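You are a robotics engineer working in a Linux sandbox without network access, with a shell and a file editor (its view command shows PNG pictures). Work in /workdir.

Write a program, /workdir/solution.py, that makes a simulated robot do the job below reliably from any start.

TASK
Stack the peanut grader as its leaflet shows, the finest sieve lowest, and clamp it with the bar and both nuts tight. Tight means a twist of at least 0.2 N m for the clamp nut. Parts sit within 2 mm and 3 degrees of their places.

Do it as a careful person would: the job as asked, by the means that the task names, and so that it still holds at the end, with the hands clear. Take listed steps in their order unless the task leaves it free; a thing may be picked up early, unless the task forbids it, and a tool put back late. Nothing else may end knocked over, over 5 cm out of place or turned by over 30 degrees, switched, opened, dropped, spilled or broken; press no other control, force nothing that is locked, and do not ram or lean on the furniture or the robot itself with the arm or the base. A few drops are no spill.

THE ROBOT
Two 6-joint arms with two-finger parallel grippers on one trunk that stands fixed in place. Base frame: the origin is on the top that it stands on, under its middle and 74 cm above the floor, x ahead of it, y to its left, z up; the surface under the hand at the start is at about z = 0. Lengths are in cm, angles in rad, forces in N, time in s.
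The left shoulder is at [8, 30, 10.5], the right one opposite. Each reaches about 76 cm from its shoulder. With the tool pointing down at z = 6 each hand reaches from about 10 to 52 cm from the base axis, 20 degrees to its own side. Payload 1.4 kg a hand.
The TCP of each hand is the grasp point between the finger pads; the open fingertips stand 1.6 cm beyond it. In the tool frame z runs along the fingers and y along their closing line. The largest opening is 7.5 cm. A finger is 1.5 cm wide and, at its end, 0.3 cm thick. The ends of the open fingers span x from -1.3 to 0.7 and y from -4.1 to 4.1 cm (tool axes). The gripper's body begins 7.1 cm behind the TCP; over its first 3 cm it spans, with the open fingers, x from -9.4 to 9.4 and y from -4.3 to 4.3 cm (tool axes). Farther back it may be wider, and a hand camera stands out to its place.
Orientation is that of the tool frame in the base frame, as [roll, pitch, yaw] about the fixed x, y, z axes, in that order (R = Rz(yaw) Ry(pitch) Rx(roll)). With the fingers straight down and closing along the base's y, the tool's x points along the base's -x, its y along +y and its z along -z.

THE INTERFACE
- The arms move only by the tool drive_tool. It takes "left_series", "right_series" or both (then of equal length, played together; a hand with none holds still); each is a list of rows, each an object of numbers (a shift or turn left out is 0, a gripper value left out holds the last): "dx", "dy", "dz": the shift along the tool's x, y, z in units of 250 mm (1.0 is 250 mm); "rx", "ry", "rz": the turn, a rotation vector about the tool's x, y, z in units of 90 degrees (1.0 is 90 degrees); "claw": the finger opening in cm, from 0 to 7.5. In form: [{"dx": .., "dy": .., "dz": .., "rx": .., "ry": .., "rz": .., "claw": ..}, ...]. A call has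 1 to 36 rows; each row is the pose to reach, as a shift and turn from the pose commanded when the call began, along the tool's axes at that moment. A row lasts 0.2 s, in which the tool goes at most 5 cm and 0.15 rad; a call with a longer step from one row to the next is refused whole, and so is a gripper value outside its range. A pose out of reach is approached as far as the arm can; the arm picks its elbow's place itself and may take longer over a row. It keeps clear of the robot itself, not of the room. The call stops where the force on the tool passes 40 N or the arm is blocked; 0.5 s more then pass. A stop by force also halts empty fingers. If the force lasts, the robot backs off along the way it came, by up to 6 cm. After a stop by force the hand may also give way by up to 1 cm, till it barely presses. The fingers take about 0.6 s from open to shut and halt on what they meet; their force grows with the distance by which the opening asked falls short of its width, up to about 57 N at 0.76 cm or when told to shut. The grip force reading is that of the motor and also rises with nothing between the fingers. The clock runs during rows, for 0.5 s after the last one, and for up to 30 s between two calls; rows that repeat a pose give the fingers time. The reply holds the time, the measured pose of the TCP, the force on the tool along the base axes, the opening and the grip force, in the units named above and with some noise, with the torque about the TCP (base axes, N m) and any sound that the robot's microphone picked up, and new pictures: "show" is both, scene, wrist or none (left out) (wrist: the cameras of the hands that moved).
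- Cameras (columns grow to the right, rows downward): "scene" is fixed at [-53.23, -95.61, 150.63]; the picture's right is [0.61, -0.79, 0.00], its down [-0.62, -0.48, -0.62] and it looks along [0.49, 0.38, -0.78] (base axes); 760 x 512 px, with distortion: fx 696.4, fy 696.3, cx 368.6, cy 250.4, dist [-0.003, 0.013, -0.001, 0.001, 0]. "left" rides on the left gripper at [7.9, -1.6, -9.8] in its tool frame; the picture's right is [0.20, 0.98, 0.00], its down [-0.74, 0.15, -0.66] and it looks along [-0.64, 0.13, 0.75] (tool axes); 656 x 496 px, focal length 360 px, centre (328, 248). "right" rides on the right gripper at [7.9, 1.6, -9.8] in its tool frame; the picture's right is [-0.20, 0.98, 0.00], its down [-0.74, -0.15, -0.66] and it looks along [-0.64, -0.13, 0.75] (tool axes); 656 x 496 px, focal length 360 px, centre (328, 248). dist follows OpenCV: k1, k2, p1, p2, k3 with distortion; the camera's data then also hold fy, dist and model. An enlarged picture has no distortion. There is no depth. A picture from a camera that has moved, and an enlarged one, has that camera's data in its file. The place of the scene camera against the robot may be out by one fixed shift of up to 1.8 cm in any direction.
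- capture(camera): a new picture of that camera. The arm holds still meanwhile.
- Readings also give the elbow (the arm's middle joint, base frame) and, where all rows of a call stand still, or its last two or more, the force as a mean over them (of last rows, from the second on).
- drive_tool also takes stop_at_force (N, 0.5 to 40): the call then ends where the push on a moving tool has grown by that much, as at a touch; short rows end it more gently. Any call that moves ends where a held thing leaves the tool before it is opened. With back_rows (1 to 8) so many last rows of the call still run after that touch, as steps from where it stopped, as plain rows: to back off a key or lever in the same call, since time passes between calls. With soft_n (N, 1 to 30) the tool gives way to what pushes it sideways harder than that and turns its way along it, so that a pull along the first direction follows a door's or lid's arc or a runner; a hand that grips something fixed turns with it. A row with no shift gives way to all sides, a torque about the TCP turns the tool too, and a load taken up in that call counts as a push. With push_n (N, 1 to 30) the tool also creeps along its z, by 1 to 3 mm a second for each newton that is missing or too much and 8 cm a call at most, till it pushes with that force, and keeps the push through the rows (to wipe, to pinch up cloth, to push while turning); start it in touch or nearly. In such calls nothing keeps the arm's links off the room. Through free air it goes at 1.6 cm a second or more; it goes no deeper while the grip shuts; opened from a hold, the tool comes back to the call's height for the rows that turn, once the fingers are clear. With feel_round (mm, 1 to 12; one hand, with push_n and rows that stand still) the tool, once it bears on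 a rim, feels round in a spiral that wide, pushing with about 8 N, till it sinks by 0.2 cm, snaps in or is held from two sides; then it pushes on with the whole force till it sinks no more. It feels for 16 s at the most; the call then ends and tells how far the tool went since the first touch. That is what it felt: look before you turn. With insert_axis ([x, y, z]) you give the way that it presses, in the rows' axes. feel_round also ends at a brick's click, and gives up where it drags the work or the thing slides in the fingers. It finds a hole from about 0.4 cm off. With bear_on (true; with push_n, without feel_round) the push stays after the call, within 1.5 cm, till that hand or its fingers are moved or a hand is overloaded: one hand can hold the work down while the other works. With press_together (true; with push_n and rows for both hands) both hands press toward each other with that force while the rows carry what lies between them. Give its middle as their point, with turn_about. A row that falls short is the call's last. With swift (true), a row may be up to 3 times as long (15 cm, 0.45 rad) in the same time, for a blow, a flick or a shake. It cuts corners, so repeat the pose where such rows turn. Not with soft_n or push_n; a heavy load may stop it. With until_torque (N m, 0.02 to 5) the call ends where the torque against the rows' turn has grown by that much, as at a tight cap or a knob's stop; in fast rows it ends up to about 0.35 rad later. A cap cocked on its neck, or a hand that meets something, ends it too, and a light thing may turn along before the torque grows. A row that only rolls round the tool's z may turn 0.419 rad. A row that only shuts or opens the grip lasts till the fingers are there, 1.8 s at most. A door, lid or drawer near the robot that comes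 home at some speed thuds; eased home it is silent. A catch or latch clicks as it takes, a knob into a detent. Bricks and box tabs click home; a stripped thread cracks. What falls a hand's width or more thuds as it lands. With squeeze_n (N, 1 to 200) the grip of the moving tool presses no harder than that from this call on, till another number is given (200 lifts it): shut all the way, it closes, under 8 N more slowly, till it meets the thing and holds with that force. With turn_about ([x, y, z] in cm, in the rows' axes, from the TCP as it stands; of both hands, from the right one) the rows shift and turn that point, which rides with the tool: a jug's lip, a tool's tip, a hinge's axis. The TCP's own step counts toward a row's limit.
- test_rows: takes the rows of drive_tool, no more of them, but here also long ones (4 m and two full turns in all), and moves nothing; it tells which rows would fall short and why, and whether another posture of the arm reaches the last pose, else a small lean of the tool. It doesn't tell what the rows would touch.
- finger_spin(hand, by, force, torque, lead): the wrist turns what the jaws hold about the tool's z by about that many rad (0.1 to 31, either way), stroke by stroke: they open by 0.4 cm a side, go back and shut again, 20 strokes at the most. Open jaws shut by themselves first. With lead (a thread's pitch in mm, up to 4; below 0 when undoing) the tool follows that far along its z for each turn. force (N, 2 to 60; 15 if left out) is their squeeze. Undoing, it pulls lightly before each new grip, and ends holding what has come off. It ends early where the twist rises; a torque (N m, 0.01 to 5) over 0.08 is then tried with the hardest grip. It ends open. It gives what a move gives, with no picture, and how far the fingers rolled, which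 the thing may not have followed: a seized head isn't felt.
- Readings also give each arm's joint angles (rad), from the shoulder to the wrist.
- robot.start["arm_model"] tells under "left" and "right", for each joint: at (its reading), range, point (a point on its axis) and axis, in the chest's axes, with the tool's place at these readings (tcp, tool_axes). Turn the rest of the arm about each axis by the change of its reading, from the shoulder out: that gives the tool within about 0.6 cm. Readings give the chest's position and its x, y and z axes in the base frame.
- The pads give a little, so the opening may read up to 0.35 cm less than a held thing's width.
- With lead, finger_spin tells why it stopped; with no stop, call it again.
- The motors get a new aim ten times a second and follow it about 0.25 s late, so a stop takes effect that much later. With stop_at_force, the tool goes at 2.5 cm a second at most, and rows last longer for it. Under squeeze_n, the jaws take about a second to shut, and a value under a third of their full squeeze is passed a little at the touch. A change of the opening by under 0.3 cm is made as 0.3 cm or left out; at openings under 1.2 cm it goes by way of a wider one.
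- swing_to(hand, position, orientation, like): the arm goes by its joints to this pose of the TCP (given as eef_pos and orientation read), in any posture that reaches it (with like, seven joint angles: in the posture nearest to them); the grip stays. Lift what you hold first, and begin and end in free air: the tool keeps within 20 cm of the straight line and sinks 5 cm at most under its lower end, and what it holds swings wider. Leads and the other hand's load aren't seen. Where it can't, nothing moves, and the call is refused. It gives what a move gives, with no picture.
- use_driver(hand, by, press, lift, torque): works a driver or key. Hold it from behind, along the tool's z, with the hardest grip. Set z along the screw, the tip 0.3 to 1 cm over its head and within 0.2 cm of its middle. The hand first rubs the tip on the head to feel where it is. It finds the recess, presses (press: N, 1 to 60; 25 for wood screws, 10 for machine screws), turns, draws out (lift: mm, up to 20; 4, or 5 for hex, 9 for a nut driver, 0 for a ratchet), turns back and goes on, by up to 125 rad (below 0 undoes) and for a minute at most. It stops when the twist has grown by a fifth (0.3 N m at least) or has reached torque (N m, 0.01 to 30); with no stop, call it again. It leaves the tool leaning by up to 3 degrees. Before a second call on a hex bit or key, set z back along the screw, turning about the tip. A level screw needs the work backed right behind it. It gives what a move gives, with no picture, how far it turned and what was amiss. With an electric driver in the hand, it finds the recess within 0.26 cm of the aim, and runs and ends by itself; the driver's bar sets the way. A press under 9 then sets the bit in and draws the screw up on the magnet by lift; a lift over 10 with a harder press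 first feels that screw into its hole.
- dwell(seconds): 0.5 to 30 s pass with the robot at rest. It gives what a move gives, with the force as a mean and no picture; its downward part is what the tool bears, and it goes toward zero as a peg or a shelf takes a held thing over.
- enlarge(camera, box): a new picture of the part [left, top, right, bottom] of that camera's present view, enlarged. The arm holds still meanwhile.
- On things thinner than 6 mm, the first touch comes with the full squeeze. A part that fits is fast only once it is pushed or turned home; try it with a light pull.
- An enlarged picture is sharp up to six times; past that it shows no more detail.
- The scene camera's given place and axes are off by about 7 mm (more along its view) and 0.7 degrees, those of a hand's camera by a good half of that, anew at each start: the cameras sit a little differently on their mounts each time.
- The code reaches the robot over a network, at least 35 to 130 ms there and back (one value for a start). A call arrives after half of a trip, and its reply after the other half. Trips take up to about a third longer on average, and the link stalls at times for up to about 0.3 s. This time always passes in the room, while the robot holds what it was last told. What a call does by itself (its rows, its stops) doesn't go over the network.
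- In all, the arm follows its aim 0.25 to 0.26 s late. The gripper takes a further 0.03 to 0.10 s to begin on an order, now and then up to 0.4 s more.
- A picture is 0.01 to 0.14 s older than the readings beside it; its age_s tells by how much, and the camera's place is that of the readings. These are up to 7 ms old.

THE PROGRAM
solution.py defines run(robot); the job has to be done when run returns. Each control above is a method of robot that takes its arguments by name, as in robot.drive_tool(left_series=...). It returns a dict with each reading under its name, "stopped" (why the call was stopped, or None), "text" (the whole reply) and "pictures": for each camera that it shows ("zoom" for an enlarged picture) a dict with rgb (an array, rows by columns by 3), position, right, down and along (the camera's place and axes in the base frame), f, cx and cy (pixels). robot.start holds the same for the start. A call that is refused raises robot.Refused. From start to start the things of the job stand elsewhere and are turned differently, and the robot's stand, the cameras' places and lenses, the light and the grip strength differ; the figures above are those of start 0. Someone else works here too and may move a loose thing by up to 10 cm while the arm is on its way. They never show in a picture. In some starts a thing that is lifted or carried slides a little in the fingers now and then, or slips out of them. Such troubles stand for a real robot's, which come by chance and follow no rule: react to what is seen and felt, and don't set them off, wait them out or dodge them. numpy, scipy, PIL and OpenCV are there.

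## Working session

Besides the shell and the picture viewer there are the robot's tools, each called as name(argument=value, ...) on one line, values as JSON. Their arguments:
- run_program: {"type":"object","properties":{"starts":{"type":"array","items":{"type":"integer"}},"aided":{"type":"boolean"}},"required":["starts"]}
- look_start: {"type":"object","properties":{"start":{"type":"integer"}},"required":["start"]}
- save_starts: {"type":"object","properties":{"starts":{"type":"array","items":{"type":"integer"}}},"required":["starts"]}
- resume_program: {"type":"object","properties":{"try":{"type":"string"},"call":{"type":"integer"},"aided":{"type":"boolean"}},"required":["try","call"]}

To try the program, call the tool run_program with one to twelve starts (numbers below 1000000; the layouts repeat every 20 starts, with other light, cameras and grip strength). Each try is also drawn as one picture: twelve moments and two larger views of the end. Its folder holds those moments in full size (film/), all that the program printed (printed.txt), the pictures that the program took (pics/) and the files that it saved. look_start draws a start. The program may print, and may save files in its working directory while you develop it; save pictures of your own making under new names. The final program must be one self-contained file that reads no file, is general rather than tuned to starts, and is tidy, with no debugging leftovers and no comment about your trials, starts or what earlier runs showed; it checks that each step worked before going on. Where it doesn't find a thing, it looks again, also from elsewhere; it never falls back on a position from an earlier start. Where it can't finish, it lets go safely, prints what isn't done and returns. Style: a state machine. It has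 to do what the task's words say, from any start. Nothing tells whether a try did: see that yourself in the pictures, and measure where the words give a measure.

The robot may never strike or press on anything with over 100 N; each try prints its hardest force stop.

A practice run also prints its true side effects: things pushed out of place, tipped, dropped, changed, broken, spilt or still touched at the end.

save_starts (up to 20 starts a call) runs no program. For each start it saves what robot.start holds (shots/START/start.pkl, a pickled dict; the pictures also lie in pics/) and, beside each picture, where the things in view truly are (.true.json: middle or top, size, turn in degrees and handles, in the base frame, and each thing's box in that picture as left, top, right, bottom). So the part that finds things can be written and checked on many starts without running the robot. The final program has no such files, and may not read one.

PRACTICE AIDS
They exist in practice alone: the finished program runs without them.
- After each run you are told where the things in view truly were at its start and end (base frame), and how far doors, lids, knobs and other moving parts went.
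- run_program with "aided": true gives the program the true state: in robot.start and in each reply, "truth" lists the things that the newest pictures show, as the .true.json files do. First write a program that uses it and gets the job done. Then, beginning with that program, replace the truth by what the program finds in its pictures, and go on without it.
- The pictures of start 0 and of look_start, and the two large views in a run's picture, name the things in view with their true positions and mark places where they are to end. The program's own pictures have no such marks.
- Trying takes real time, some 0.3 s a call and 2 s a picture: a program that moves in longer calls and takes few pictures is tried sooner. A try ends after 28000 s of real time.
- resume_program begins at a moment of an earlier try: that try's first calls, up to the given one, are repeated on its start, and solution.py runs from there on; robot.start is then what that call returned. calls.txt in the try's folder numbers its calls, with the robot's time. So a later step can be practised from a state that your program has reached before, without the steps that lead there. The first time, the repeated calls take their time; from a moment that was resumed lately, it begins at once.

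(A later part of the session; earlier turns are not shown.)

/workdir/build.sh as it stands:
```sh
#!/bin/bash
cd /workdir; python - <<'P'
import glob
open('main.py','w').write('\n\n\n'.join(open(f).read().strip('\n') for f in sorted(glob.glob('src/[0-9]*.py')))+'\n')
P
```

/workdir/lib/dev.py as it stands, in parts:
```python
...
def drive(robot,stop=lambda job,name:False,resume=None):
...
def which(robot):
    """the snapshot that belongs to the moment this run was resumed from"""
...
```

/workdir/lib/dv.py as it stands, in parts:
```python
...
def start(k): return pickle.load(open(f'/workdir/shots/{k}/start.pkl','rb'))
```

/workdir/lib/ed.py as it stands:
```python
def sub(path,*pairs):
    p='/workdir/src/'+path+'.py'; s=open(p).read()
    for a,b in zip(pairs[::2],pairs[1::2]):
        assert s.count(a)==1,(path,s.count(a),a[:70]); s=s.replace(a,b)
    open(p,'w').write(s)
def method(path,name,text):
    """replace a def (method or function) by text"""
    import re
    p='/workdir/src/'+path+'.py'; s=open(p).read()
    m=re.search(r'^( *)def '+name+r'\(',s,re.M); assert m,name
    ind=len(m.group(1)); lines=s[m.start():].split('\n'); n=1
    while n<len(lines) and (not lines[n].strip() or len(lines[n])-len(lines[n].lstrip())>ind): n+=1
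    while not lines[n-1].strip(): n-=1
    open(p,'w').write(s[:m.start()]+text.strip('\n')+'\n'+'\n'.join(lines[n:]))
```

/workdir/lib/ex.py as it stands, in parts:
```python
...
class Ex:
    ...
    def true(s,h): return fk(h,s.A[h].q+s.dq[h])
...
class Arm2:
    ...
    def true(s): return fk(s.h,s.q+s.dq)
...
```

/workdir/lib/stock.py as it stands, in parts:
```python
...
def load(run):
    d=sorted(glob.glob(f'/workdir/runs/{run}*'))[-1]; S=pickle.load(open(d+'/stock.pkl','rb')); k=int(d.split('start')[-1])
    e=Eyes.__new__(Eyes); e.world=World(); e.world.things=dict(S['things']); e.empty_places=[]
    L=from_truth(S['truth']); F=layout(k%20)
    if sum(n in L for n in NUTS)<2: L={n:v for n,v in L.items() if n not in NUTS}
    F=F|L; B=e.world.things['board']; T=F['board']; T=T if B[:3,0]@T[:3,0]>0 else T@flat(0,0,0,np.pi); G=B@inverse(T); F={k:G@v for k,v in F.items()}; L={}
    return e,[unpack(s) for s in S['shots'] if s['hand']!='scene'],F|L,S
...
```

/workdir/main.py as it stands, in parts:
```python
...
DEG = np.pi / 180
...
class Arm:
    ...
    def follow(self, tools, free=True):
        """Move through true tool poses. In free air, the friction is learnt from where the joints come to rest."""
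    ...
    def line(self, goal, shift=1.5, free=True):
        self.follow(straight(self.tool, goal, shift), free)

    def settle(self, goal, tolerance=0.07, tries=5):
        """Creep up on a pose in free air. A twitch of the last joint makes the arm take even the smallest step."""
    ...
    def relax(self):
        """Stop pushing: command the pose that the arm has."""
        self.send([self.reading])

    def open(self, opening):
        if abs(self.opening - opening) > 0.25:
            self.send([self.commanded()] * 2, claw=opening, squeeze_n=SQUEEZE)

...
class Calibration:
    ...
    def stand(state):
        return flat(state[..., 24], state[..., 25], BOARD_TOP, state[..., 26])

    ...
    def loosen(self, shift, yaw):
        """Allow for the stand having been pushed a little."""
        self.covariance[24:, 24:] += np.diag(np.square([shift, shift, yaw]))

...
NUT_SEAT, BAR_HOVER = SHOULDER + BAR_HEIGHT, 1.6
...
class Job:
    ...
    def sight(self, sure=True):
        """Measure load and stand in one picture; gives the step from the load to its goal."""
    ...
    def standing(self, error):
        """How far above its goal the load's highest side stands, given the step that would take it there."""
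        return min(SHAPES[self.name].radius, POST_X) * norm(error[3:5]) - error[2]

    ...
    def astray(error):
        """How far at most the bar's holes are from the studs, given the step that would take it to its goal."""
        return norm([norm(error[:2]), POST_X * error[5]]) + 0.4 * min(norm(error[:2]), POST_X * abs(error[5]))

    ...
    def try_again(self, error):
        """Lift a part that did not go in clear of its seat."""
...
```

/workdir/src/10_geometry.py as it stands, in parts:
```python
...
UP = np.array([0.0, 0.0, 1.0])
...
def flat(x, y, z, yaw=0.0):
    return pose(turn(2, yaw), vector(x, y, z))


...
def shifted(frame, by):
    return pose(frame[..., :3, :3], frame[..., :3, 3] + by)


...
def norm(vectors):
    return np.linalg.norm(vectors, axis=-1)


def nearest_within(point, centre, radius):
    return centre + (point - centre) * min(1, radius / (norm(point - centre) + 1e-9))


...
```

```bash
cd /workdir; cat src/60_arm.py
```

```text
# ---------------------------------------------------------------------------------------------------
# Driving the arms

FRICTION = np.array([0.006, 0.022, 0.02, 0.023, 0.018, 0.016])
GIVE = np.array([0.3, 0.3, 0.3, 3.1, 3.1, 3.1]) * 1e-3
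MASSES = {"bar": 0.39, "pan": 0.24, "lid": 0.2, **dict.fromkeys(SIEVES, 0.12), **dict.fromkeys(NUTS, 0.03)}
SQUEEZE = 200
MISHAPS = ("out of reach", "leant on")


def usual_lags(hand, joints):
    """How far the joints trail their commands, going down and up; the shoulder does so the more, the more it bears."""
    shoulder, _, _, wrist, _ = skeleton(hand, joints)[1]
    torque = 0.105 * UPPER_ARM * np.sin(joints[1]) + 0.205 * norm((wrist - shoulder)[:2])
    lags = np.array([-FRICTION, FRICTION]) - [0, 0, 0.003, 0.003, 0, 0]
    lags[:, 1] = -0.007 - 0.003 * abs(torque), 0.007 + 0.0015 * abs(torque)
    return lags


class Arm:
    """One arm. Its joints are soft, so commands lead the wanted angles by what friction holds back.

    Both arms share the record of their commanded poses, as a stop of either resets both.
    """

    def __init__(self, robot, hand, commands):
        self.robot, self.hand, self.reply, self.commands = robot, hand, robot.start, commands
        picture = robot.start["pictures"][hand]
        self.given_mount = inverse(self.reading) @ camera_pose(picture)
        self.mount, self.offsets = self.given_mount, np.zeros(6)
        self.gains = white_balance(picture["rgb"])
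        self.extra_lags = np.zeros((2, 6))
        self.load = None

    @property
    def reading(self):
        rot = Rotation.from_euler("xyz", self.reply[self.hand + "_orientation"]).as_matrix()
        return pose(rot, self.reply[self.hand + "_eef_pos"])

    @property
    def joints(self):
        return joints_for(self.hand, self.reading)

    @property
    def tool(self):
        """Where the tool truly is, as far as the calibration knows."""
        return forward(self.hand, self.joints + self.offsets)

    @property
    def opening(self):
        return self.reply[self.hand + "_opening"]

    @property
    def twist(self):
        """The torque on the tool about the vertical."""
        return self.reply[self.hand + "_wrist_torque"][2]

    def commanded(self):
        """The commanded pose; where that is unknown, the arm is first told to stay as it is."""
        if self.hand not in self.commands:
            here, keys = self.reading, ("_eef_pos", "_orientation", "_joint angles")
            position, orientation, like = (list(self.reply[self.hand + key]) for key in keys)
            try:
                self.reply = self.robot.swing_to(hand=self.hand, position=position, orientation=orientation, like=like)
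            except self.robot.Refused:
                pass
            self.commands[self.hand] = here
        return self.commands[self.hand]

    def lags(self, joints):
        return usual_lags(self.hand, joints) + self.extra_lags

    def sag(self, joints):
        """How far commands must lead the joints to bear the load's weight."""
        if self.load is None:
            return np.zeros(6)
        heights = (forward(self.hand, joints + 1e-4 * np.eye(7, 6)) @ self.load.frame)[:, 2, 3]
        return MASSES[self.load.name] * GIVE * (heights[:6] - heights[6]) / 1e-4

    def send(self, commands, claw=None, **options):
        commands = through(self.commanded(), commands, 4.5, 0.14)
        for first in range(0, len(commands), 36):
            batch = commands[first:first + 36]
            steps = offset(np.eye(4), inverse(self.commanded()) @ batch) / ([25] * 3 + [np.pi / 2] * 3)
            rows = [dict(zip(("dx", "dy", "dz", "rx", "ry", "rz"), step.tolist())) for step in steps]
            if claw is not None:
                rows[0]["claw"] = float(claw)
            self.reply = self.robot.drive_tool(**{self.hand + "_series": rows}, **options)
            self.commands[self.hand] = batch[-1]
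            mishap = self.reply["stopped"] or next((words for words in MISHAPS if words in self.reply["text"]), None)
            if mishap:
                self.commands.clear()
                raise Trouble(f"{self.hand} arm: {mishap}")

    def follow(self, tools, free=True):
        """Move through true tool poses. In free air, the friction is learnt from where the joints come to rest."""
        aims = joints_for(self.hand, np.asarray(tools)) - self.offsets
        if joint_margin(aims).min() < min(0, joint_margin(self.joints)) - 0.03:
            raise Trouble(f"the {self.hand} hand does not reach that far")
        push = joints_for(self.hand, self.commanded()) - self.joints - self.sag(self.joints)
        held, run, commands = self.joints, np.zeros(6), []
        for aim in aims:
            change = np.where(np.abs(aim - held) > 0.0015, aim - held, 0)
            push = np.where(change == 0, 0.5 * push, np.choose(change > 0, self.lags(aim)))
            run, held = np.where(run * change > 0, run, 0) + change, held + change
            commands.append(np.clip(held + push + self.sag(aim), JOINT_LOW + 0.01, JOINT_HIGH - 0.01))
        self.send(forward(self.hand, np.array(commands + commands[-1:] * 2)))
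        if free:
            if norm(self.tool[:3, 3] - tools[-1][:3, 3]) > 2.0:
                raise Trouble(f"the {self.hand} hand is held back")
            observed = commands[-1] - self.joints - self.sag(self.joints) - usual_lags(self.hand, self.joints)
            sound = (np.array([-run, run]) > 0.012) & (np.abs(observed) < FRICTION)
            self.extra_lags += 0.45 * sound * (observed - self.extra_lags)

    def line(self, goal, shift=1.5, free=True):
        self.follow(straight(self.tool, goal, shift), free)

    def settle(self, goal, tolerance=0.07, tries=5):
        """Creep up on a pose in free air. A twitch of the last joint makes the arm take even the smallest step."""
        aim = joints_for(self.hand, goal) - self.offsets
        limits, sag = usual_lags(self.hand, aim) + np.outer([-1.15, 1.15], FRICTION), self.sag(aim)
        for _ in range(tries):
            error = offset(self.tool, goal)
            if norm(error[:3] * [1, 1, 0.5]) < tolerance and norm(error[3:]) < 0.003 + tolerance / 10:
                break
            short = aim - self.joints
            push = joints_for(self.hand, self.commanded()) - self.joints - sag
            lag = np.choose(short > 0, self.lags(aim))
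            push = np.where(np.abs(short) > 0.0017, np.where(push / lag > 0.7, push, 0.7 * lag) + 0.75 * short, 0.6 * push)
            push = np.clip(push, *limits)
            twitch = np.copysign(0.022, push) * (np.arange(6) == 5)
            self.send(forward(self.hand, self.joints + sag + np.array([push, push - twitch, push])))

    def feel_round(self, force):
        """Press the load down and feel round with it till it sinks."""
        self.relax()
        down = self.commanded()[:3, :3].T @ -UP
        self.reply = self.robot.drive_tool(**{self.hand + "_series": [{}] * 3}, push_n=force, feel_round=5, insert_axis=down.tolist())
        self.commands.clear()

    def relax(self):
        """Stop pushing: command the pose that the arm has."""
        self.send([self.reading])

    def open(self, opening):
        if abs(self.opening - opening) > 0.25:
            self.send([self.commanded()] * 2, claw=opening, squeeze_n=SQUEEZE)

    def shut(self, squeeze=SQUEEZE):
        self.send([self.commanded()] * 2, claw=0, squeeze_n=squeeze)

    def shot(self, picture, masked=True):
        tool = self.tool
        shot = Shot(picture, tool @ self.mount, self.gains)
        shot.arm, shot.joints = self, self.joints
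        in_front = False
        if self.load is not None and self.load.name == "bar":
            in_front = shot.silhouette(apply(tool @ self.load.frame, BAR_CORNERS), 14)
        for hull in gripper_hulls(self.opening) if masked else ():
            is_far = hull[:, 1].min() * self.mount[1, 3] < 0 < hull[:, 1].min() * hull[:, 1].max()
            shot.free[shot.silhouette(apply(tool, hull), 5) & ~np.logical_and(in_front, is_far)] = 0
        return shot

    def look(self):
        self.send([self.commanded()], show="wrist")
        return self.shot(self.reply["pictures"][self.hand])


class Calibration:
    """A Kalman filter over each arm's joint offsets and camera mount, and the stand's place and turn."""

    def __init__(self, world):
        self.world = world
        self.state = np.zeros(27)
        self.covariance = np.diag(np.square(([0.03] * 6 + [0.35] * 3 + [0.009] * 3) * 2 + [1, 1, 1]))

    @staticmethod
    def part(arm):
        return slice(0, 12) if arm.hand == "left" else slice(12, 24)

    def tool(self, shot, state):
        return forward(shot.arm.hand, shot.joints + state[..., self.part(shot.arm)][..., :6])

    def camera(self, shot, state):
        return self.tool(shot, state) @ nudged(shot.arm.given_mount, state[..., self.part(shot.arm)][..., 6:])

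    @staticmethod
    def stand(state):
        return flat(state[..., 24], state[..., 25], BOARD_TOP, state[..., 26])

    def reset_stand(self, frame, shift, yaw):
        """Start anew from a guess at the stand's pose."""
        self.state[24:] = *frame[:2, 3], bearing(frame[:3, 0])
        self.covariance[24:], self.covariance[:, 24:] = 0, 0
        self.covariance[24:, 24:] = np.diag(np.square([shift, shift, yaw]))
        self.publish()

    def loosen(self, shift, yaw):
        """Allow for the stand having been pushed a little."""
        self.covariance[24:, 24:] += np.diag(np.square([shift, shift, yaw]))

    def linearised(self, shot, expected, seen, state):
        """The misfit between a frame that the state expects and the camera saw, its slopes, and the joints' play."""
        states = state + 1e-5 * np.vstack([np.zeros(27), np.eye(27)])
        misfits = offset(expected(states), self.camera(shot, states) @ inverse(shot.camera) @ seen)
        slopes = (misfits[1:] - misfits[0]).T / 1e-5
        joints = slopes[:, self.part(shot.arm)][:, :6]
        return misfits[0], slopes, joints @ joints.T * 0.003 ** 2 + spread(0.04, 0.04, 0.15, 0.15)

    def doubt(self, shot):
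        """The covariance of the stand's pose as a shot would show it."""
        _, slopes, play = self.linearised(shot, self.stand, self.stand(self.state), self.state)
        return slopes @ self.covariance @ slopes.T + play

    def observe(self, shot, expected, fit):
        state = self.state
        for _ in range(3):
            misfit, slopes, play = self.linearised(shot, expected, fit.frame, state)
            gain = self.covariance @ slopes.T @ np.linalg.inv(slopes @ self.covariance @ slopes.T + play + 2 * fit.covariance)
            state = self.state - gain @ (misfit + slopes @ (self.state - state))
        self.state, self.covariance = state, self.covariance - gain @ slopes @ self.covariance
        self.publish()

    def publish(self):
        world = self.world
        for arm in world.arms.values():
            own = self.state[self.part(arm)]
            arm.offsets, arm.mount = own[:6], nudged(arm.given_mount, own[6:])
        if "stand" in world.things:
            change = self.stand(self.state) @ inverse(world.things["stand"])
            for name in ["stand"] + world.built:
                world.things[name] = change @ world.things[name]
```

View /workdir/start0/pics/000_scene.png

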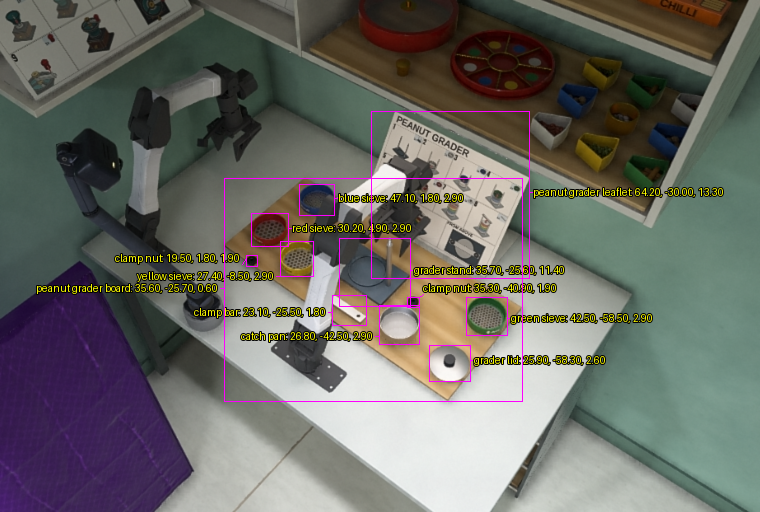

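```bash
cd /workdir; ls start0 start0/pics shots/0 shots/0/pics; python -c "
import json;d=json.load(open('shots/0/pics/000_scene.true.json'));print(json.dumps(d)[:2500])"
```

```text
shots/0:
pics
start.pkl

shots/0/pics:
000_left.json
000_left.png
000_left.true.json
000_right.json
000_right.png
000_right.true.json
000_scene.json
000_scene.png
000_scene.true.json

start0:
pics

start0/pics:
000_left.json
000_left.png
000_right.json
000_right.png
000_scene.json
000_scene.png
{"time_s": 0.0, "things": [{"name": "grader stand", "centre": [35.7, -25.6, 11.4], "size": [19.0, 12.5, 20.3], "yaw": -92.0, "tilt": 0, "foot_top_z": [1.2, 21.5], "box": [339, 238, 410, 306]}, {"name": "catch pan", "centre": [26.8, -42.5, 2.9], "size": [10.0, 10.0, 3.4], "yaw": -91.0, "tilt": 0, "foot_top_z": [1.2, 4.6], "box": [379, 305, 419, 344]}, {"name": "blue sieve", "centre": [47.1, 1.8, 2.9], "size": [10.0, 10.0, 3.4], "yaw": -96.0, "tilt": 0, "foot_top_z": [1.2, 4.6], "box": [299, 184, 334, 215]}, {"name": "green sieve", "centre": [42.5, -58.5, 2.9], "size": [10.0, 10.0, 3.4], "yaw": 142.0, "tilt": 0, "foot_top_z": [1.2, 4.6], "box": [466, 297, 507, 335]}, {"name": "yellow sieve", "centre": [27.4, -8.5, 2.9], "size": [10.0, 10.0, 3.4], "yaw": -91.0, "tilt": 0, "foot_top_z": [1.2, 4.6], "box": [280, 241, 313, 276]}, {"name": "red sieve", "centre": [30.2, 4.9, 2.9], "size": [10.0, 10.0, 3.4], "yaw": -91.0, "tilt": 0, "foot_top_z": [1.2, 4.6], "box": [251, 213, 288, 246]}, {"name": "grader lid", "centre": [25.9, -58.3, 2.6], "size": [10.0, 10.0, 2.8], "yaw": 142.0, "tilt": 0, "foot_top_z": [1.2, 4.0], "box": [429, 345, 470, 381]}, {"name": "clamp bar", "centre": [23.1, -25.5, 1.8], "size": [17.2, 2.4, 1.2], "yaw": -91.0, "tilt": 0, "foot_top_z": [1.2, 2.4], "box": [332, 295, 366, 325]}, {"name":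 "clamp nut", "centre": [19.5, 1.8, 1.9], "size": [2.8, 2.8, 1.4], "yaw": 116.0, "tilt": 0, "foot_top_z": [1.2, 2.6], "box": [246, 255, 257, 266]}, {"name": "clamp nut", "centre": [35.3, -40.9, 1.9], "size": [2.8, 2.8, 1.4], "yaw": -165.0, "tilt": 0, "foot_top_z": [1.2, 2.6], "box": [407, 297, 419, 307]}, {"name": "peanut grader board", "centre": [35.6, -25.7, 0.6], "size": [76.0, 34.0, 1.2], "yaw": -91.0, "tilt": 0, "foot_top_z": [0.0, 1.2], "box": [224, 178, 522, 401]}, {"name": "peanut grader leaflet", "centre": [64.2, -30.0, 13.3], "size": [42.0, 19.3, 26.5], "yaw": -90.0, "tilt": 0, "foot_top_z": [0.0, 26.5], "box": [371, 111, 529, 278]}]}
```

```bash
cd /workdir; for r in runs/03[6-9]*; do [ -f $r/log.txt ] || continue; echo "== $r $(grep 'plan bar' $r/log.txt | grep 'final True' | tail -1 | cut -c14-45)"; awk '/^thread bar/{f=1} /^(release|align|recover) /{f=0} f' $r/log.txt | grep -E "sight|^thread|^feel|went" | sed -E 's/load \[[^]]*\] //; s/^ +//' | cut -c1-130 | head -14; done 2>/dev/null | head -190
```

```text
== runs/036_start5 left lean 45 side -1.0 pick -57 
thread bar [37] t=592 cpu=6 real=518
sight [45] [-0.01 -0.03 -3.15] [-0.06 -0.82 -1.03] F [1.6, 0.3, 2.1] TRUE [-0.11 -0.08 21.05] tilt 0
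sight [52] [ 0.22 -0.05 -2.69] [-0.07 -0.53 -0.06] F [-4.8, 1.9, -5.7] TRUE [-0.15 -0.28 20.55] tilt 0
sight [59] [ 0.08 -0.06 -2.79] [-0.23 -0.17 -0.11] F [-1.8, 0.4, -0.4] TRUE [-0.23 -0.17 20.65] tilt 0
sight [61] [-0.01 -0.03 -1.26] [-0.33 -0.87 -0.25] F [8.7, -3.6, 4.0] TRUE [-0.02 -0.1  19.15] tilt 0
sight [63] [ 0.   -0.05 -0.69] [-0.14 -0.14 -0.01] F [8.5, -2.6, 4.2] TRUE [-0.11 -0.08 18.55] tilt 0
sight [65] [-0.01 -0.05 -0.24] [-0.17 -0.45 -0.08] F [8.4, -2.3, 3.2] TRUE [-0.11 -0.08 18.15] tilt 0
sight [67] [-0.01 -0.06 -0.16] [ 0.09 -0.05 -0.11] F [8.1, -1.7, 4.5] TRUE [-0.11 -0.08 18.05] tilt 0
== runs/037_start0 left lean 75 side -1.0 pick -90 
thread bar [389] t=728 cpu=78 real=912
sight [397] [-1.93 -0.36 -2.09] [-0.73  0.35 -2.62] F [8.9, -7.7, 0.1] TRUE [-0.36  1.79 19.95] tilt 0
sight [404] [-1.93 -0.46 -2.15] [-0.55  0.63 -2.7 ] F [9.1, -7.7, -1.1] TRUE [-0.47  1.88 19.95] tilt 0
sight [411] [-2.01 -0.71 -2.17] [-0.85  0.1  -3.36] F [3.8, -2.8, -3.4] TRUE [-0.77  1.87 19.95] tilt 0
sight [413] [-1.93 -0.4  -2.3 ] [ 0.83  1.63 -2.7 ] F [9.0, -5.6, 2.2] TRUE [-0.46  1.78 20.15] tilt 0
feel_for_studs bar [413] t=759 cpu=79 real=1021
[415 drive_tool] None the left tool went since the first touch: [0.29, 0.45, 0.68]
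sight [417] [-2.04 -0.48 -3.92] [12.38 10.12  0.28] F [-0.6, 0.2, -0.3] TRUE [-0.51  1.88 21.77] tilt 15
[419 drive_tool] None the left tool went since the first touch: [2.86, 0.41, -4.65]
sight [421] [-4.54 -0.76  0.1 ] [15.83 12.63  2.06] F [-0.4, -0.6, -0.1] TRUE [-1.05  4.44 17.69] tilt 20
thread bar [492] t=945 cpu=86 real=1310
sight [500] [-1.98 -0.61 -1.9 ] [-1.48 -0.2  -2.98] F [4.1, -2.8, -3.6] TRUE [-0.67  1.88 19.75] tilt 0
sight [507] [-1.99 -1.09 -1.94] [-1.37  0.17 -3.05] F [5.9, -4.1, -2.6] TRUE [-0.67  1.88 19.85] tilt 0
sight [514] [-0.29 -0.26 -2.49] [-0.55 -0.61  0.31] F [-2.5, 2.9, -4.3] TRUE [-0.01  0.3  20.35] tilt 0
== runs/037_start10 
== runs/037_start11 
== runs/037_start14 right lean 45 side -1.0 pick 30 
thread bar [294] t=603 cpu=74 real=732
sight [299] [-0.09  0.12 -3.31] [ 0.08 -0.56  0.59] F [1.6, 0.9, 0.2] TRUE [-0.3  -0.11 21.25] tilt 0
sight [306] [-0.12  0.19 -2.52] [ 0.38 -0.18  0.43] F [2.4, 0.0, -3.4] TRUE [-0.3  -0.11 20.45] tilt 0
sight [313] [ 0.04  0.05 -2.88] [0.16 0.02 0.01] F [1.4, 0.2, 0.8] TRUE [-0.2   0.09 20.75] tilt 0
sight [315] [-0.01 -0.07 -1.59] [-0.71  0.02 -0.09] F [7.9, 2.7, 3.8] TRUE [-0.1  -0.   19.45] tilt 0
sight [317] [-0.   -0.03 -1.05] [-0.28 -0.37 -0.03] F [1.9, 0.2, -0.7] TRUE [-0.1  -0.   18.95] tilt 0
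sight [319] [ 0.01 -0.02 -0.39] [ 0.02 -0.06 -0.2 ] F [7.9, 2.7, 2.7] TRUE [-0.1  -0.   18.25] tilt 0
sight [321] [ 0.01 -0.01 -0.12] [-0.05 -0.03 -0.  ] F [7.8, 2.0, 4.6] TRUE [-0.1  -0.   18.05] tilt 0
== runs/037_start15 
== runs/037_start16 left lean 45 side -1.0 pick -41 
thread bar [267] t=547 cpu=88 real=743
sight [275] [-0.02  0.03 -3.23] [-0.04 -0.13  0.01] F [-1.0, -0.1, -4.0] TRUE [-0.1   0.   21.05] tilt 0
sight [282] [ 0.07 -0.07 -2.74] [-0.16 -0.03 -0.03] F [-2.0, 0.5, -2.3] TRUE [-0.2  -0.1  20.55] tilt 0
sight [284] [ 0.02  0.04 -1.41] [-0.21 -0.43 -0.03] F [7.7, -4.8, 4.0] TRUE [-0.    0.   19.25] tilt 0
sight [286] [ 0.    0.05 -0.76] [-0.35 -0.47 -0.07] F [5.2, -2.2, 2.0] TRUE [-0.    0.   18.65] tilt 0
sight [288] [-0.01  0.07 -0.28] [-0.29 -0.42  0.03] F [8.0, -2.4, 3.8] TRUE [-0.    0.   18.15] tilt 0
sight [290] [-0.04  0.1  -0.23] [0.16 0.02 0.05] F [6.8, -2.7, 4.4] TRUE [-0.    0.   18.05] tilt 0
== runs/037_start2 left lean 65 side 1.0 pick -88 p
thread bar [345] t=668 cpu=79 real=836
sight [353] [-1.14 -0.85 -3.11] [-1.05  1.03 -1.74] F [3.8, -2.1, -0.6] TRUE [-1.07  1.2  20.15] tilt 7
sight [360] [-1.16 -0.67 -2.81] [-0.86  0.92 -2.13] F [2.6, -1.5, 0.9] TRUE [-0.87  1.2  19.85] tilt 7
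sight [367] [-1.2  -0.67 -2.6 ] [-0.25  1.2  -2.38] F [-2.5, 3.0, -6.2] TRUE [-0.87  1.2  19.65] tilt 7
sight [369] [-1.28 -0.08 -2.29] [-2.61  1.21 -1.22] F [4.9, -1.9, 5.5] TRUE [-0.38  1.3  19.36] tilt 8
feel_for_studs bar [369] t=698 cpu=80 real=927
[371 drive_tool] stopped in row 3 (left hand): it sank and bears again, or is held from two sides; the commanded pose is now the m
sight [373] [-2.49  1.03  0.61] [ 0.5   4.8  -3.27] F [-0.6, 1.2, -1.0] TRUE [ 0.74  2.2  16.55] tilt 6
== runs/037_start8 right lean 65 side -1.0 pick 39 
thread bar [312] t=597 cpu=77 real=751
thread bar [330] t=620 cpu=78 real=784
sight [338] [-1.24  0.8  -2.24] [1.77 0.27 1.83] F [10.0, 2.9, 0.1] TRUE [ 0.68  1.21 20.15] tilt 0
sight [345] [-1.17  0.79 -2.28] [1.37 0.91 2.22] F [6.4, 1.9, -2.0] TRUE [ 0.68  1.21 20.15] tilt 0
sight [352] [-1.15  0.87 -2.34] [1.61 0.85 2.46] F [1.9, 0.7, -0.9] TRUE [ 0.78  1.11 20.25] tilt 0
sight [354] [-0.86 -0.12 -2.73] [-2.59  1.98  1.65] F [4.8, 0.8, 3.1] TRUE [-0.21  0.6  20.35] tilt 0
feel_for_studs bar [354] t=649 cpu=80 real=874
[356 drive_tool] None the right tool went since the first touch: [-0.12, 0.26, -0.12]
sight [358] [-0.21 -0.34 -2.57] [ 0.09  7.78 -4.98] F [-0.5, -0.1, 0.7] TRUE [-0.48  0.09 20.36] tilt 8
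[360 drive_tool] None the right tool went since the first touch: [-0.94, 0.76, -0.33]
sight [362] [ 0.87 -1.51 -2.32] [ 1.84 17.53 -6.8 ] F [0.1, -1.0, 0.0] TRUE [-1.47 -1.04 19.98] tilt 18
thread bar [371] t=702 cpu=81 real=1019
sight [379] [-0.08  0.08 -3.27] [-0.29  0.16 -0.22] F [2.3, -0.3, 1.4] TRUE [ 0.3   0.01 21.05] tilt 0
thread bar [397] t=733 cpu=82 real=1061
== runs/038_start0 left lean 75 side -1.0 pick -42 
thread bar [332] t=627 cpu=59 real=814
sight [340] [-0.06 -0.31 -3.59] [ 0.12  0.33 -0.06] F [-5.8, 5.7, -4.4] TRUE [-0.3   0.09 21.35] tilt 0
sight [347] [-0.05  0.08 -2.53] [-0.7  -0.22  0.04] F [-3.9, 5.2, -3.6] TRUE [-0.1  -0.   20.35] tilt 0
thread bar [361] t=664 cpu=62 real=873
sight [369] [-0.3  -0.68 -3.05] [-1.35 -0.9  -0.48] F [-3.0, 2.9, -2.0] TRUE [-0.51  0.28 20.85] tilt 0
sight [376] [ 0.04 -0.31 -2.5 ] [ 0.62 -0.36 -0.35] F [-3.2, 4.3, -4.1] TRUE [-0.    0.   20.35] tilt 0
sight [383] [-0.07 -0.17 -2.35] [-0.95 -0.71  0.18] F [3.1, -2.4, -1.4] TRUE [ 0.1   0.1  20.15] tilt 0
sight [390] [ 0.08 -0.14 -2.38] [-0.7  -0.23 -0.06] F [-1.1, 2.0, -2.9] TRUE [ 0.1  -0.1  20.15] tilt 0
sight [392] [ 0.07 -0.16 -1.41] [-1.24 -1.   -0.  ] F [1.7, -1.0, 2.6] TRUE [ 0.1   0.   19.25] tilt 0
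sight [394] [-0.04  0.09 -0.23] [-2.19 -0.38 -0.51] F [6.6, -7.5, -0.1] TRUE [ 0.1   0.   18.35] tilt 0
sight [396] [-0.02  0.03  0.01] [-0.89 -0.4  -0.49] F [6.0, -8.5, 1.3] TRUE [ 0.   -0.1  18.05] tilt 0
sight [398] [-0.06  0.05 -0.09] [0.07 0.05 0.01] F [6.4, -9.6, 1.6] TRUE [-0.    0.   18.15] tilt 0
== runs/038_start10 left lean 65 side 0.0 pick -35 p
thread bar [462] t=861 cpu=70 real=1100
sight [470] [-0.04 -0.02 -3.34] [ 0.03 -0.14  0.14] F [-6.0, 0.5, -4.0] TRUE [-0.2   0.02 21.25] tilt 0
sight [477] [ 0.02 -0.02 -2.51] [-0.04 -0.67  0.23] F [2.0, -1.1, -2.6] TRUE [-0.2   0.02 20.45] tilt 0
sight [479] [-0.96  0.2  -4.  ] [10.36  0.62 -5.69] F [8.1, 0.6, 4.9] TRUE [-0.2   0.02 20.35] tilt 0
feel_for_studs bar [479] t=884 cpu=72 real=1133
sight [480] [-0.02  0.04 -4.15] [11.82  2.24  0.34] F [7.5, 0.0, 4.3] TRUE [-0.2   0.02 20.35] tilt 0
thread bar [513] t=927 cpu=75 real=1189
sight [521] [-0.97 -0.62 -3.36] [-0.68  1.68 -0.41] F [1.3, 0.8, -1.4] TRUE [-1.3   1.12 19.76] tilt 11
sight [528] [-1.  -0.4 -3.1] [ 0.29  1.63 -2.5 ] F [-3.5, 1.4, -3.0] TRUE [-1.09  1.1  19.46] tilt 10
sight [535] [-1.19 -0.08 -3.07] [ 0.24  2.61 -0.22] F [4.2, 0.9, 0.9] TRUE [-0.77  1.27 19.46] tilt 10
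sight [542] [-1.11 -0.16 -3.07] [ 0.38  2.13 -0.29] F [8.4, -1.2, 0.9] TRUE [-0.78  1.17 19.46] tilt 10
thread bar [551] t=975 cpu=77 real=1332
sight [559] [-1.04 -0.69 -3.26] [-0.89  1.19 -1.8 ] F [8.9, -0.9, 3.6] TRUE [-1.2   1.11 19.66] tilt 11
sight [566] [-1.09 -0.51 -3.13] [-0.13  1.85 -1.43] F [-0.4, 1.7, 0.7] TRUE [-0.98  1.19 19.56] tilt 10
== runs/038_start11 left lean 45 side 0.0 pick -109 
thread bar [307] t=608 cpu=59 real=767
sight [315] [ 0.09 -0.03 -3.28] [-0.28 -0.24 -0.36] F [0.7, 0.0, -1.7] TRUE [-0.1   0.   21.15] tilt 0
sight [322] [ 0.04  0.04 -2.79] [-0.22 -0.06  0.02] F [3.5, -1.3, 1.6] TRUE [ 0.    0.   20.65] tilt 0
sight [324] [ 0.05 -0.03 -1.57] [-0.36 -0.58 -0.44] F [7.7, -4.3, 3.2] TRUE [-0.1   0.   19.35] tilt 0
sight [326] [ 0.   -0.03 -1.25] [0.08 0.54 0.08] F [7.1, -4.3, 3.8] TRUE [-0.1   0.   19.05] tilt 0
sight [328] [-0.01 -0.04 -0.55] [-0.11  0.09 -0.13] F [2.6, -2.1, 3.1] TRUE [-0.1   0.   18.45] tilt 0
sight [330] [-0.08  0.11 -0.11] [ 0.53  0.3  -0.06] F [5.8, -3.5, 5.7] TRUE [ 0.    0.1  18.05] tilt 0
== runs/038_start15 left lean 45 side -1.0 pick 27 p
thread bar [328] t=642 cpu=58 real=839
sight [336] [-0.96 -0.59 -3.54] [-0.13  0.9  -1.82] F [-0.2, 1.9, -2.2] TRUE [-0.6   1.15 19.66] tilt 12
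sight [343] [-1.03 -0.49 -3.37] [ 0.55  1.28 -1.95] F [1.7, 0.8, 1.2] TRUE [-0.37  1.1  19.46] tilt 11
sight [350] [-1.02 -0.52 -3.17] [-0.79  1.47 -1.76] F [0.7, 3.4, 1.9] TRUE [-0.37  1.1  19.46] tilt 11
sight [357] [-1.   -0.51 -2.99] [-0.26  0.7  -2.09] F [5.5, -2.7, 1.1] TRUE [-0.36  1.1  19.36] tilt 10
thread bar [366] t=690 cpu=60 real=978
sight [374] [-0.84 -0.73 -3.27] [-0.55  0.5  -2.04] F [-1.4, 4.4, -2.7] TRUE [-0.65  1.07 19.56] tilt 11
sight [381] [-1.02 -0.49 -3.08] [-0.14  1.12 -2.03] F [4.2, -2.0, 1.0] TRUE [-0.3   1.18 19.36] tilt 10
sight [388] [-0.99 -0.52 -3.05] [-0.16  1.09 -2.  ] F [5.9, -4.6, 2.7] TRUE [-0.36  1.1  19.36] tilt 10
sight [395] [-0.91 -0.62 -3.02] [-0.4   1.07 -1.9 ] F [1.0, 2.5, 0.7] TRUE [-0.5   1.09 19.36] tilt 10
thread bar [404] t=738 cpu=61 real=1110
sight [412] [-0.86 -0.76 -3.04] [-1.29 -0.1  -1.79] F [-0.9, 4.2, -7.0] TRUE [-0.53  1.23 19.56] tilt 11
sight [419] [-0.98 -0.61 -2.77] [-0.17  0.78 -1.86] F [-1.3, 3.6, -5.8] TRUE [-0.29  1.18 19.26] tilt 9
sight [426] [-0.89 -0.7  -2.82] [-0.42  0.63 -1.87] F [1.7, 0.1, 1.2] TRUE [-0.43  1.17 19.36] tilt 9
== runs/038_start2 left lean 65 side -1.0 pick -29 
thread bar [340] t=667 cpu=66 real=855
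sight [348] [-0.17 -0.25 -3.22] [-0.42 -0.61 -0.19] F [0.0, 1.2, -2.0] TRUE [-0.4   0.2  21.15] tilt 0
sight [355] [ 0.03 -0.2  -2.45] [ 0.45 -0.83 -0.49] F [0.6, -1.3, -1.2] TRUE [-0.4   0.   20.45] tilt 0
sight [360] [-0.04 -0.12 -2.99] [-0.43  0.34 -0.27] F [-6.4, 6.2, -6.0] TRUE [-0.2   0.   20.95] tilt 0
sight [367] [ 0.11  0.06 -2.87] [-0.24 -0.02  0.28] F [-5.8, 4.2, -5.0] TRUE [ 0.   -0.1  20.75] tilt 0
sight [369] [ 0.02 -0.01 -1.53] [-0.08 -0.12  0.26] F [6.2, -6.1, 2.2] TRUE [ 0.   -0.1  19.45] tilt 0
sight [371] [-0.02  0.11 -1.22] [-0.31 -0.01 -0.03] F [5.7, -4.9, 2.4] TRUE [-0.1  -0.1  19.15] tilt 0
sight [373] [ 0.04 -0.04 -0.44] [-0.29 -0.46  0.28] F [5.0, -7.5, 1.9] TRUE [-0.1  -0.1  18.35] tilt 0
sight [375] [-0.18  0.16 -0.03] [-0.32  0.09 -0.52] F [5.9, -4.9, 2.7] TRUE [-0.1   0.1  17.95] tilt 0
== runs/038_start3 left lean 65 side -1.0 pick -11 
thread bar [389] t=724 cpu=76 real=965
sight [397] [-0.19 -0.27 -4.28] [7.8  5.43 0.21] F [0.2, -0.5, 0.8] TRUE [-0.16  0.42 20.35] tilt 0
sight [404] [-1.61  2.02 -4.14] [ 7.11  5.49 -0.45] F [-5.7, 7.2, -3.2] TRUE [ 2.41 -0.02 20.35] tilt 0
sight [411] [-0.94  1.28 -4.54] [ 3.96  3.65 -0.24] F [-1.7, 3.0, -4.8] TRUE [ 1.29 -0.   20.75] tilt 5
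sight [418] [-0.76  1.13 -4.7 ] [3.15 2.26 0.22] F [-1.5, 3.2, -3.8] TRUE [ 1.07 -0.08 20.95] tilt 6
thread bar [468] t=820 cpu=79 real=1262
sight [476] [-0.22  0.22 -3.54] [-0.24 -0.33  0.13] F [4.0, -6.0, 5.2] TRUE [ 0.06  0.01 20.06] tilt 8
sight [483] [-0.21  0.19 -2.79] [0.61 0.7  0.09] F [6.6, -8.6, -1.0] TRUE [-0.01  0.07 19.25] tilt 7
sight [490] [-0.19  0.19 -2.78] [ 0.33  0.12 -0.08] F [-0.8, 1.6, -12.7] TRUE [-0.01  0.07 19.35] tilt 7
sight [497] [-0.17  0.17 -2.79] [ 0.31  0.13 -0.11] F [5.9, -7.0, -4.4] TRUE [-0.01  0.07 19.35] tilt 7
sight [499] [-0.21  0.19 -2.26] [ 0.63  0.31 -0.01] F [5.1, -7.4, 4.0] TRUE [-0.01  0.07 18.85] tilt 7
feel_for_studs bar [499] t=857 cpu=81 real=1387
sight [500] [-0.21  0.19 -2.25] [ 0.6   0.34 -0.  ] F [5.4, -7.3, 3.1] TRUE [-0.01  0.07 18.85] tilt 7
[502 drive_tool] stopped in row 3 (left hand): it sank and bears again, or is held from two sides; the commanded pose is now the m
== runs/038_start8 right lean 65 side 0.0 pick 39 p
thread bar [318] t=586 cpu=57 real=771
sight [326] [-0.1   0.37 -3.22] [ 0.19 -0.81  0.26] F [-2.1, -0.6, -4.0] TRUE [ 0.5   0.11 21.15] tilt 0
sight [333] [ 0.06 -0.16 -4.32] [-11.56   0.16  -0.82] F [1.1, 0.3, -2.3] TRUE [ 0.1   0.   20.35] tilt 0
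sight [340] [-0.07 -0.3  -1.91] [-4.72 -3.9  -0.32] F [-10.2, -6.9, -4.7] TRUE [ 0.06 -0.   18.55] tilt 6
sight [347] [ 0.01 -0.36 -2.08] [ 0.78 -0.47 -0.1 ] F [-2.2, 1.3, -8.5] TRUE [ 0.07 -0.1  18.95] tilt 7
sight [349] [ 0.01 -0.33 -1.9 ] [-0.19  0.05 -0.08] F [8.3, 5.4, 4.4] TRUE [ 0.06 -0.1  18.85] tilt 6
sight [351] [-0.04 -0.3  -1.7 ] [-0.26  1.26 -0.6 ] F [9.6, 5.0, 5.2] TRUE [ 0.06 -0.   18.75] tilt 6
feel_for_studs bar [351] t=626 cpu=60 real=871
sight [352] [-0.05 -0.3  -1.69] [-0.27  1.6  -0.55] F [6.9, 5.0, 3.2] TRUE [ 0.06 -0.   18.75] tilt 6
[354 drive_tool] stopped in row 3 (right hand): it sank and bears again, or is held from two sides; the commanded pose is now the 
sight [356] [-0.12 -0.31 -0.91] [-5.66  2.59  0.02] F [0.3, -0.4, 0.0] TRUE [ 0.    0.   18.05] tilt 0
[358 drive_tool] stopped in row 3 (right hand): it sank and bears again, or is held from two sides; the commanded pose is now the 
== runs/039_start50 left lean 70 side -1.0 pick -44 
thread bar [337] t=615 cpu=63 real=844
sight [343] [-0.06 -0.27 -3.41] [ 0.12 -0.12  0.46] F [-1.2, -0.1, -5.2] TRUE [-0.79  0.18 21.35] tilt 0
sight [350] [ 0.05 -0.13 -2.81] [-0.58 -0.31  0.57] F [-3.7, 0.5, -4.8] TRUE [-0.6   0.06 20.65] tilt 0
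sight [357] [ 0.12 -0.35 -2.76] [0.36 0.89 0.55] F [-1.5, -0.6, -2.8] TRUE [-0.49  0.15 20.75] tilt 0
sight [362] [-0.27 -0.02 -2.97] [ 0.32 -0.16 -1.96] F [1.4, 1.9, 1.6] TRUE [-0.07  0.31 20.85] tilt 0
sight [364] [ 0.03  0.13 -1.58] [ 0.41 -0.21  0.24] F [-3.2, -0.6, -1.0] TRUE [-0.    0.   19.45] tilt 0
sight [366] [-0.01  0.11 -1.2 ] [0.15 0.28 0.19] F [8.0, -0.6, 1.4] TRUE [-0.1   0.01 19.15] tilt 0
sight [368] [-0.01  0.07 -0.46] [-0.84  0.44  0.19] F [4.0, 0.0, 1.5] TRUE [-0.1   0.01 18.45] tilt 0
sight [370] [-0.04  0.1  -0.15] [0.35 0.09 0.57] F [6.4, -0.4, 3.0] TRUE [-0.1   0.01 18.15] tilt 0
== runs/039_start55 left lean 45 side -1.0 pick -92 
thread bar [381] t=691 cpu=64 real=1002
sight [388] [-0.17 -0.09 -3.3 ] [-0.12 -0.09 -0.38] F [-0.9, 0.2, -0.1] TRUE [-0.09  0.2  21.15] tilt 0
sight [395] [-0.09 -0.11 -2.6 ] [-0.17 -0.27 -0.41] F [-0.5, 0.4, -3.9] TRUE [-0.16  0.13 20.45] tilt 0
sight [397] [ 0.01 -0.   -2.8 ] [ 0.07  0.02 -0.12] F [2.7, -3.6, -0.7] TRUE [-0.06 -0.08 20.65] tilt 0
sight [399] [-0.03  0.03 -1.71] [ 0.05  0.15 -0.33] F [6.9, -8.0, 5.5] TRUE [-0.06 -0.08 19.55] tilt 0
sight [401] [-0.05  0.05 -1.32] [ 0.28  0.32 -0.41] F [7.0, -9.0, 4.1] TRUE [-0.06 -0.08 19.15] tilt 0
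sight [403] [-0.05  0.07 -0.45] [-0.27 -0.05 -0.41] F [6.5, -7.9, 3.8] TRUE [-0.06 -0.08 18.35] tilt 0
sight [405] [-0.04  0.08 -0.13] [ 0.32  0.21 -0.33] F [6.4, -7.4, 3.7] TRUE [-0.06 -0.08 18.05] tilt 0
== runs/039_start58 left lean 70 side -1.0 pick -32 
== runs/039_start63 left lean 70 side -1.0 pick -8 p
== runs/039_start66 right lean 70 side -1.0 pick 42 
== runs/039_start67 left lean 70 side -1.0 pick 6 pl
thread bar [362] t=693 cpu=72 real=982
sight [370] [-0.04 -0.34 -3.37] [ 0.22 -1.4  -0.39] F [-7.9, 0.6, -5.1] TRUE [-0.4  -0.01 21.25] tilt 0
sight [377] [-0.09  0.03 -2.7 ] [-0.1   0.45  0.33] F [5.6, 0.6, 0.1] TRUE [-0.1   0.1  20.55] tilt 0
sight [384] [ 0.08 -0.02 -2.68] [-0.12 -0.26 -0.29] F [-1.2, 0.6, -3.0] TRUE [-0.1  -0.1  20.55] tilt 0
sight [386] [ 0.04 -0.07 -1.68] [0.06 0.41 0.19] F [-1.2, 0.9, 0.8] TRUE [ 0.   -0.1  19.55] tilt 0
sight [388] [ 0.02 -0.1  -1.34] [-0.12 -0.19 -0.26] F [1.2, 2.0, 0.4] TRUE [-0.1  -0.1  19.25] tilt 0
sight [390] [-0.09 -0.03 -0.25] [-0.7  -0.5  -0.05] F [-0.1, 0.8, 2.2] TRUE [ 0.    0.   18.15] tilt 0
sight [392] [ 0.    0.03 -0.01] [-0.53 -0.49  0.67] F [8.3, 1.0, 1.8] TRUE [ 0.1   0.   17.95] tilt 0
== runs/039_start68 right lean 70 side -1.0 pick -13
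thread bar [305] t=575 cpu=63 real=776
```

```bash
cd /workdir; grep -n "def nearest_within" -A6 src/10_geometry.py; PYTHONPATH=lib python - <<'P'
from ed import *
method('80_job','thread','''
    def thread(self):
        """Press the bar lightly onto the studs' tips; till it sinks, slide it lengthwise, which the picture tells least well."""
        arm, gap = self.plan.arm, self.gap()
        arm.line(shifted(self.target, (gap + BAR_HOVER) * UP), 0.6)
        for height in (1.1, 0.5, 0.5, 0.5):
            arm.settle(shifted(self.target, (gap + height) * UP), 0.05, 6)
            error = self.sight(sure=False)
            if height < 1 and self.astray(error) < 0.12:
                break
        self.eyes.calibration.loosen(0.05, 0.3 * DEG)
        for slide in (0, 0.3, 0, -0.3, -0.6, -0.3, 0, 0.3, 0.6):
            if self.astray(error) > 0.7 + abs(slide) or norm(error[3:5]) > 5 * DEG:
                break
            lengthwise = (self.target @ arm.load.frame)[:3, 0]
            arm.line(shifted(self.target, (gap - 0.55) * UP + slide * lengthwise), 0.15, free=False)
            error = self.sight(sure=False)
            if self.standing(error) < gap - 0.15:
                return self.let_down(error)
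        return self.feel_for_studs if self.plan.troubles > 1 else self.try_again(error)

    def let_down(self, error):
        """Lower the bar along the studs in steps, as long as both its ends follow."""
        arm = self.plan.arm
        for height in (self.gap() - 1.1, 0.6, 0.0):
            if self.astray(error) > 0.8:
                return self.try_again(error)
            beyond_play = error[:2] - nearest_within(error[:2], np.zeros(2), 0.1)
            arm.line(shifted(self.target, np.r_[-beyond_play, height]), 0.2, free=False)
            error = self.sight(sure=False)
            if self.standing(error) > max(height, 0.2) + 0.4:
                return self.feel_for_studs
        arm.relax()
        return self.release
''')
P
./build.sh
cat >> lib/dev.py <<'P'
def force_find():
    """after the first stop of the bar on the knob, pretend that it was not seen"""
    rl=Job.release; done=[]
    def release(s):
        r=rl(s)
        if s.name=='bar' and not s.plan.final and s.plan.goal[2,3]>9 and not done: done.append(1); return s.find
        return r
    Job.release=release
def bias_bar(b):
    """spoil the lengthwise estimate of the bar over the studs"""
    st=Job.seat_tool
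    def seat_tool(s,stand):
        return st(s,stand@flat(b,0,0) if s.name=='bar' and s.plan.final else stand)
    Job.seat_tool=seat_tool
P
grep -h "^choose lid" runs/039_start58/log.txt runs/039_start63/log.txt runs/039_start66/log.txt runs/039_start68/log.txt
```

```text
74:def nearest_within(point, centre, radius):
75-    return centre + (point - centre) * min(1, radius / (norm(point - centre) + 1e-9))
76-
77-
78-def wrap(angle, period=2 * np.pi):
79-    return (angle + period / 2) % period - period / 2
80-
choose lid [247] t=467 cpu=54 real=665
choose lid [281] t=534 cpu=59 real=762
choose lid [288] t=531 cpu=57 real=762
choose lid [246] t=470 cpu=51 real=637
```

```bash
cd /workdir; PYTHONPATH=lib python - <<'P'
from ed import *
sub('80_job','return self.let_down(error)','return self.let_down',
'''    def let_down(self, error):
''','''    def let_down(self):
''','''        arm = self.plan.arm
        for height in (self.gap() - 1.1, 0.6, 0.0):
''','''        arm, error = self.plan.arm, self.sight(sure=False)
        for height in (self.gap() - 1.1, 0.6, 0.0):
''')
P
./build.sh; cat > solution.py <<'P'
import sys; sys.path.insert(0,'/workdir/lib')
from dev import *
def run(robot):
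    k=int(abs(robot.start['left_eef_pos'][0])*100+abs(robot.start['right_eef_pos'][1])*100)%3
    if k==0: force_find()
    if k==1: bias_bar(0.4)
    if k==2: force_find(); bias_bar(-0.4)
    print('mode',k)
    drive(robot,lambda job,name: job.name=='first nut' or job.troubles>6 or time.time()-T0>3600 or sum(job.setbacks.values())>12,which(robot))
P
```

```text
(no output)
```

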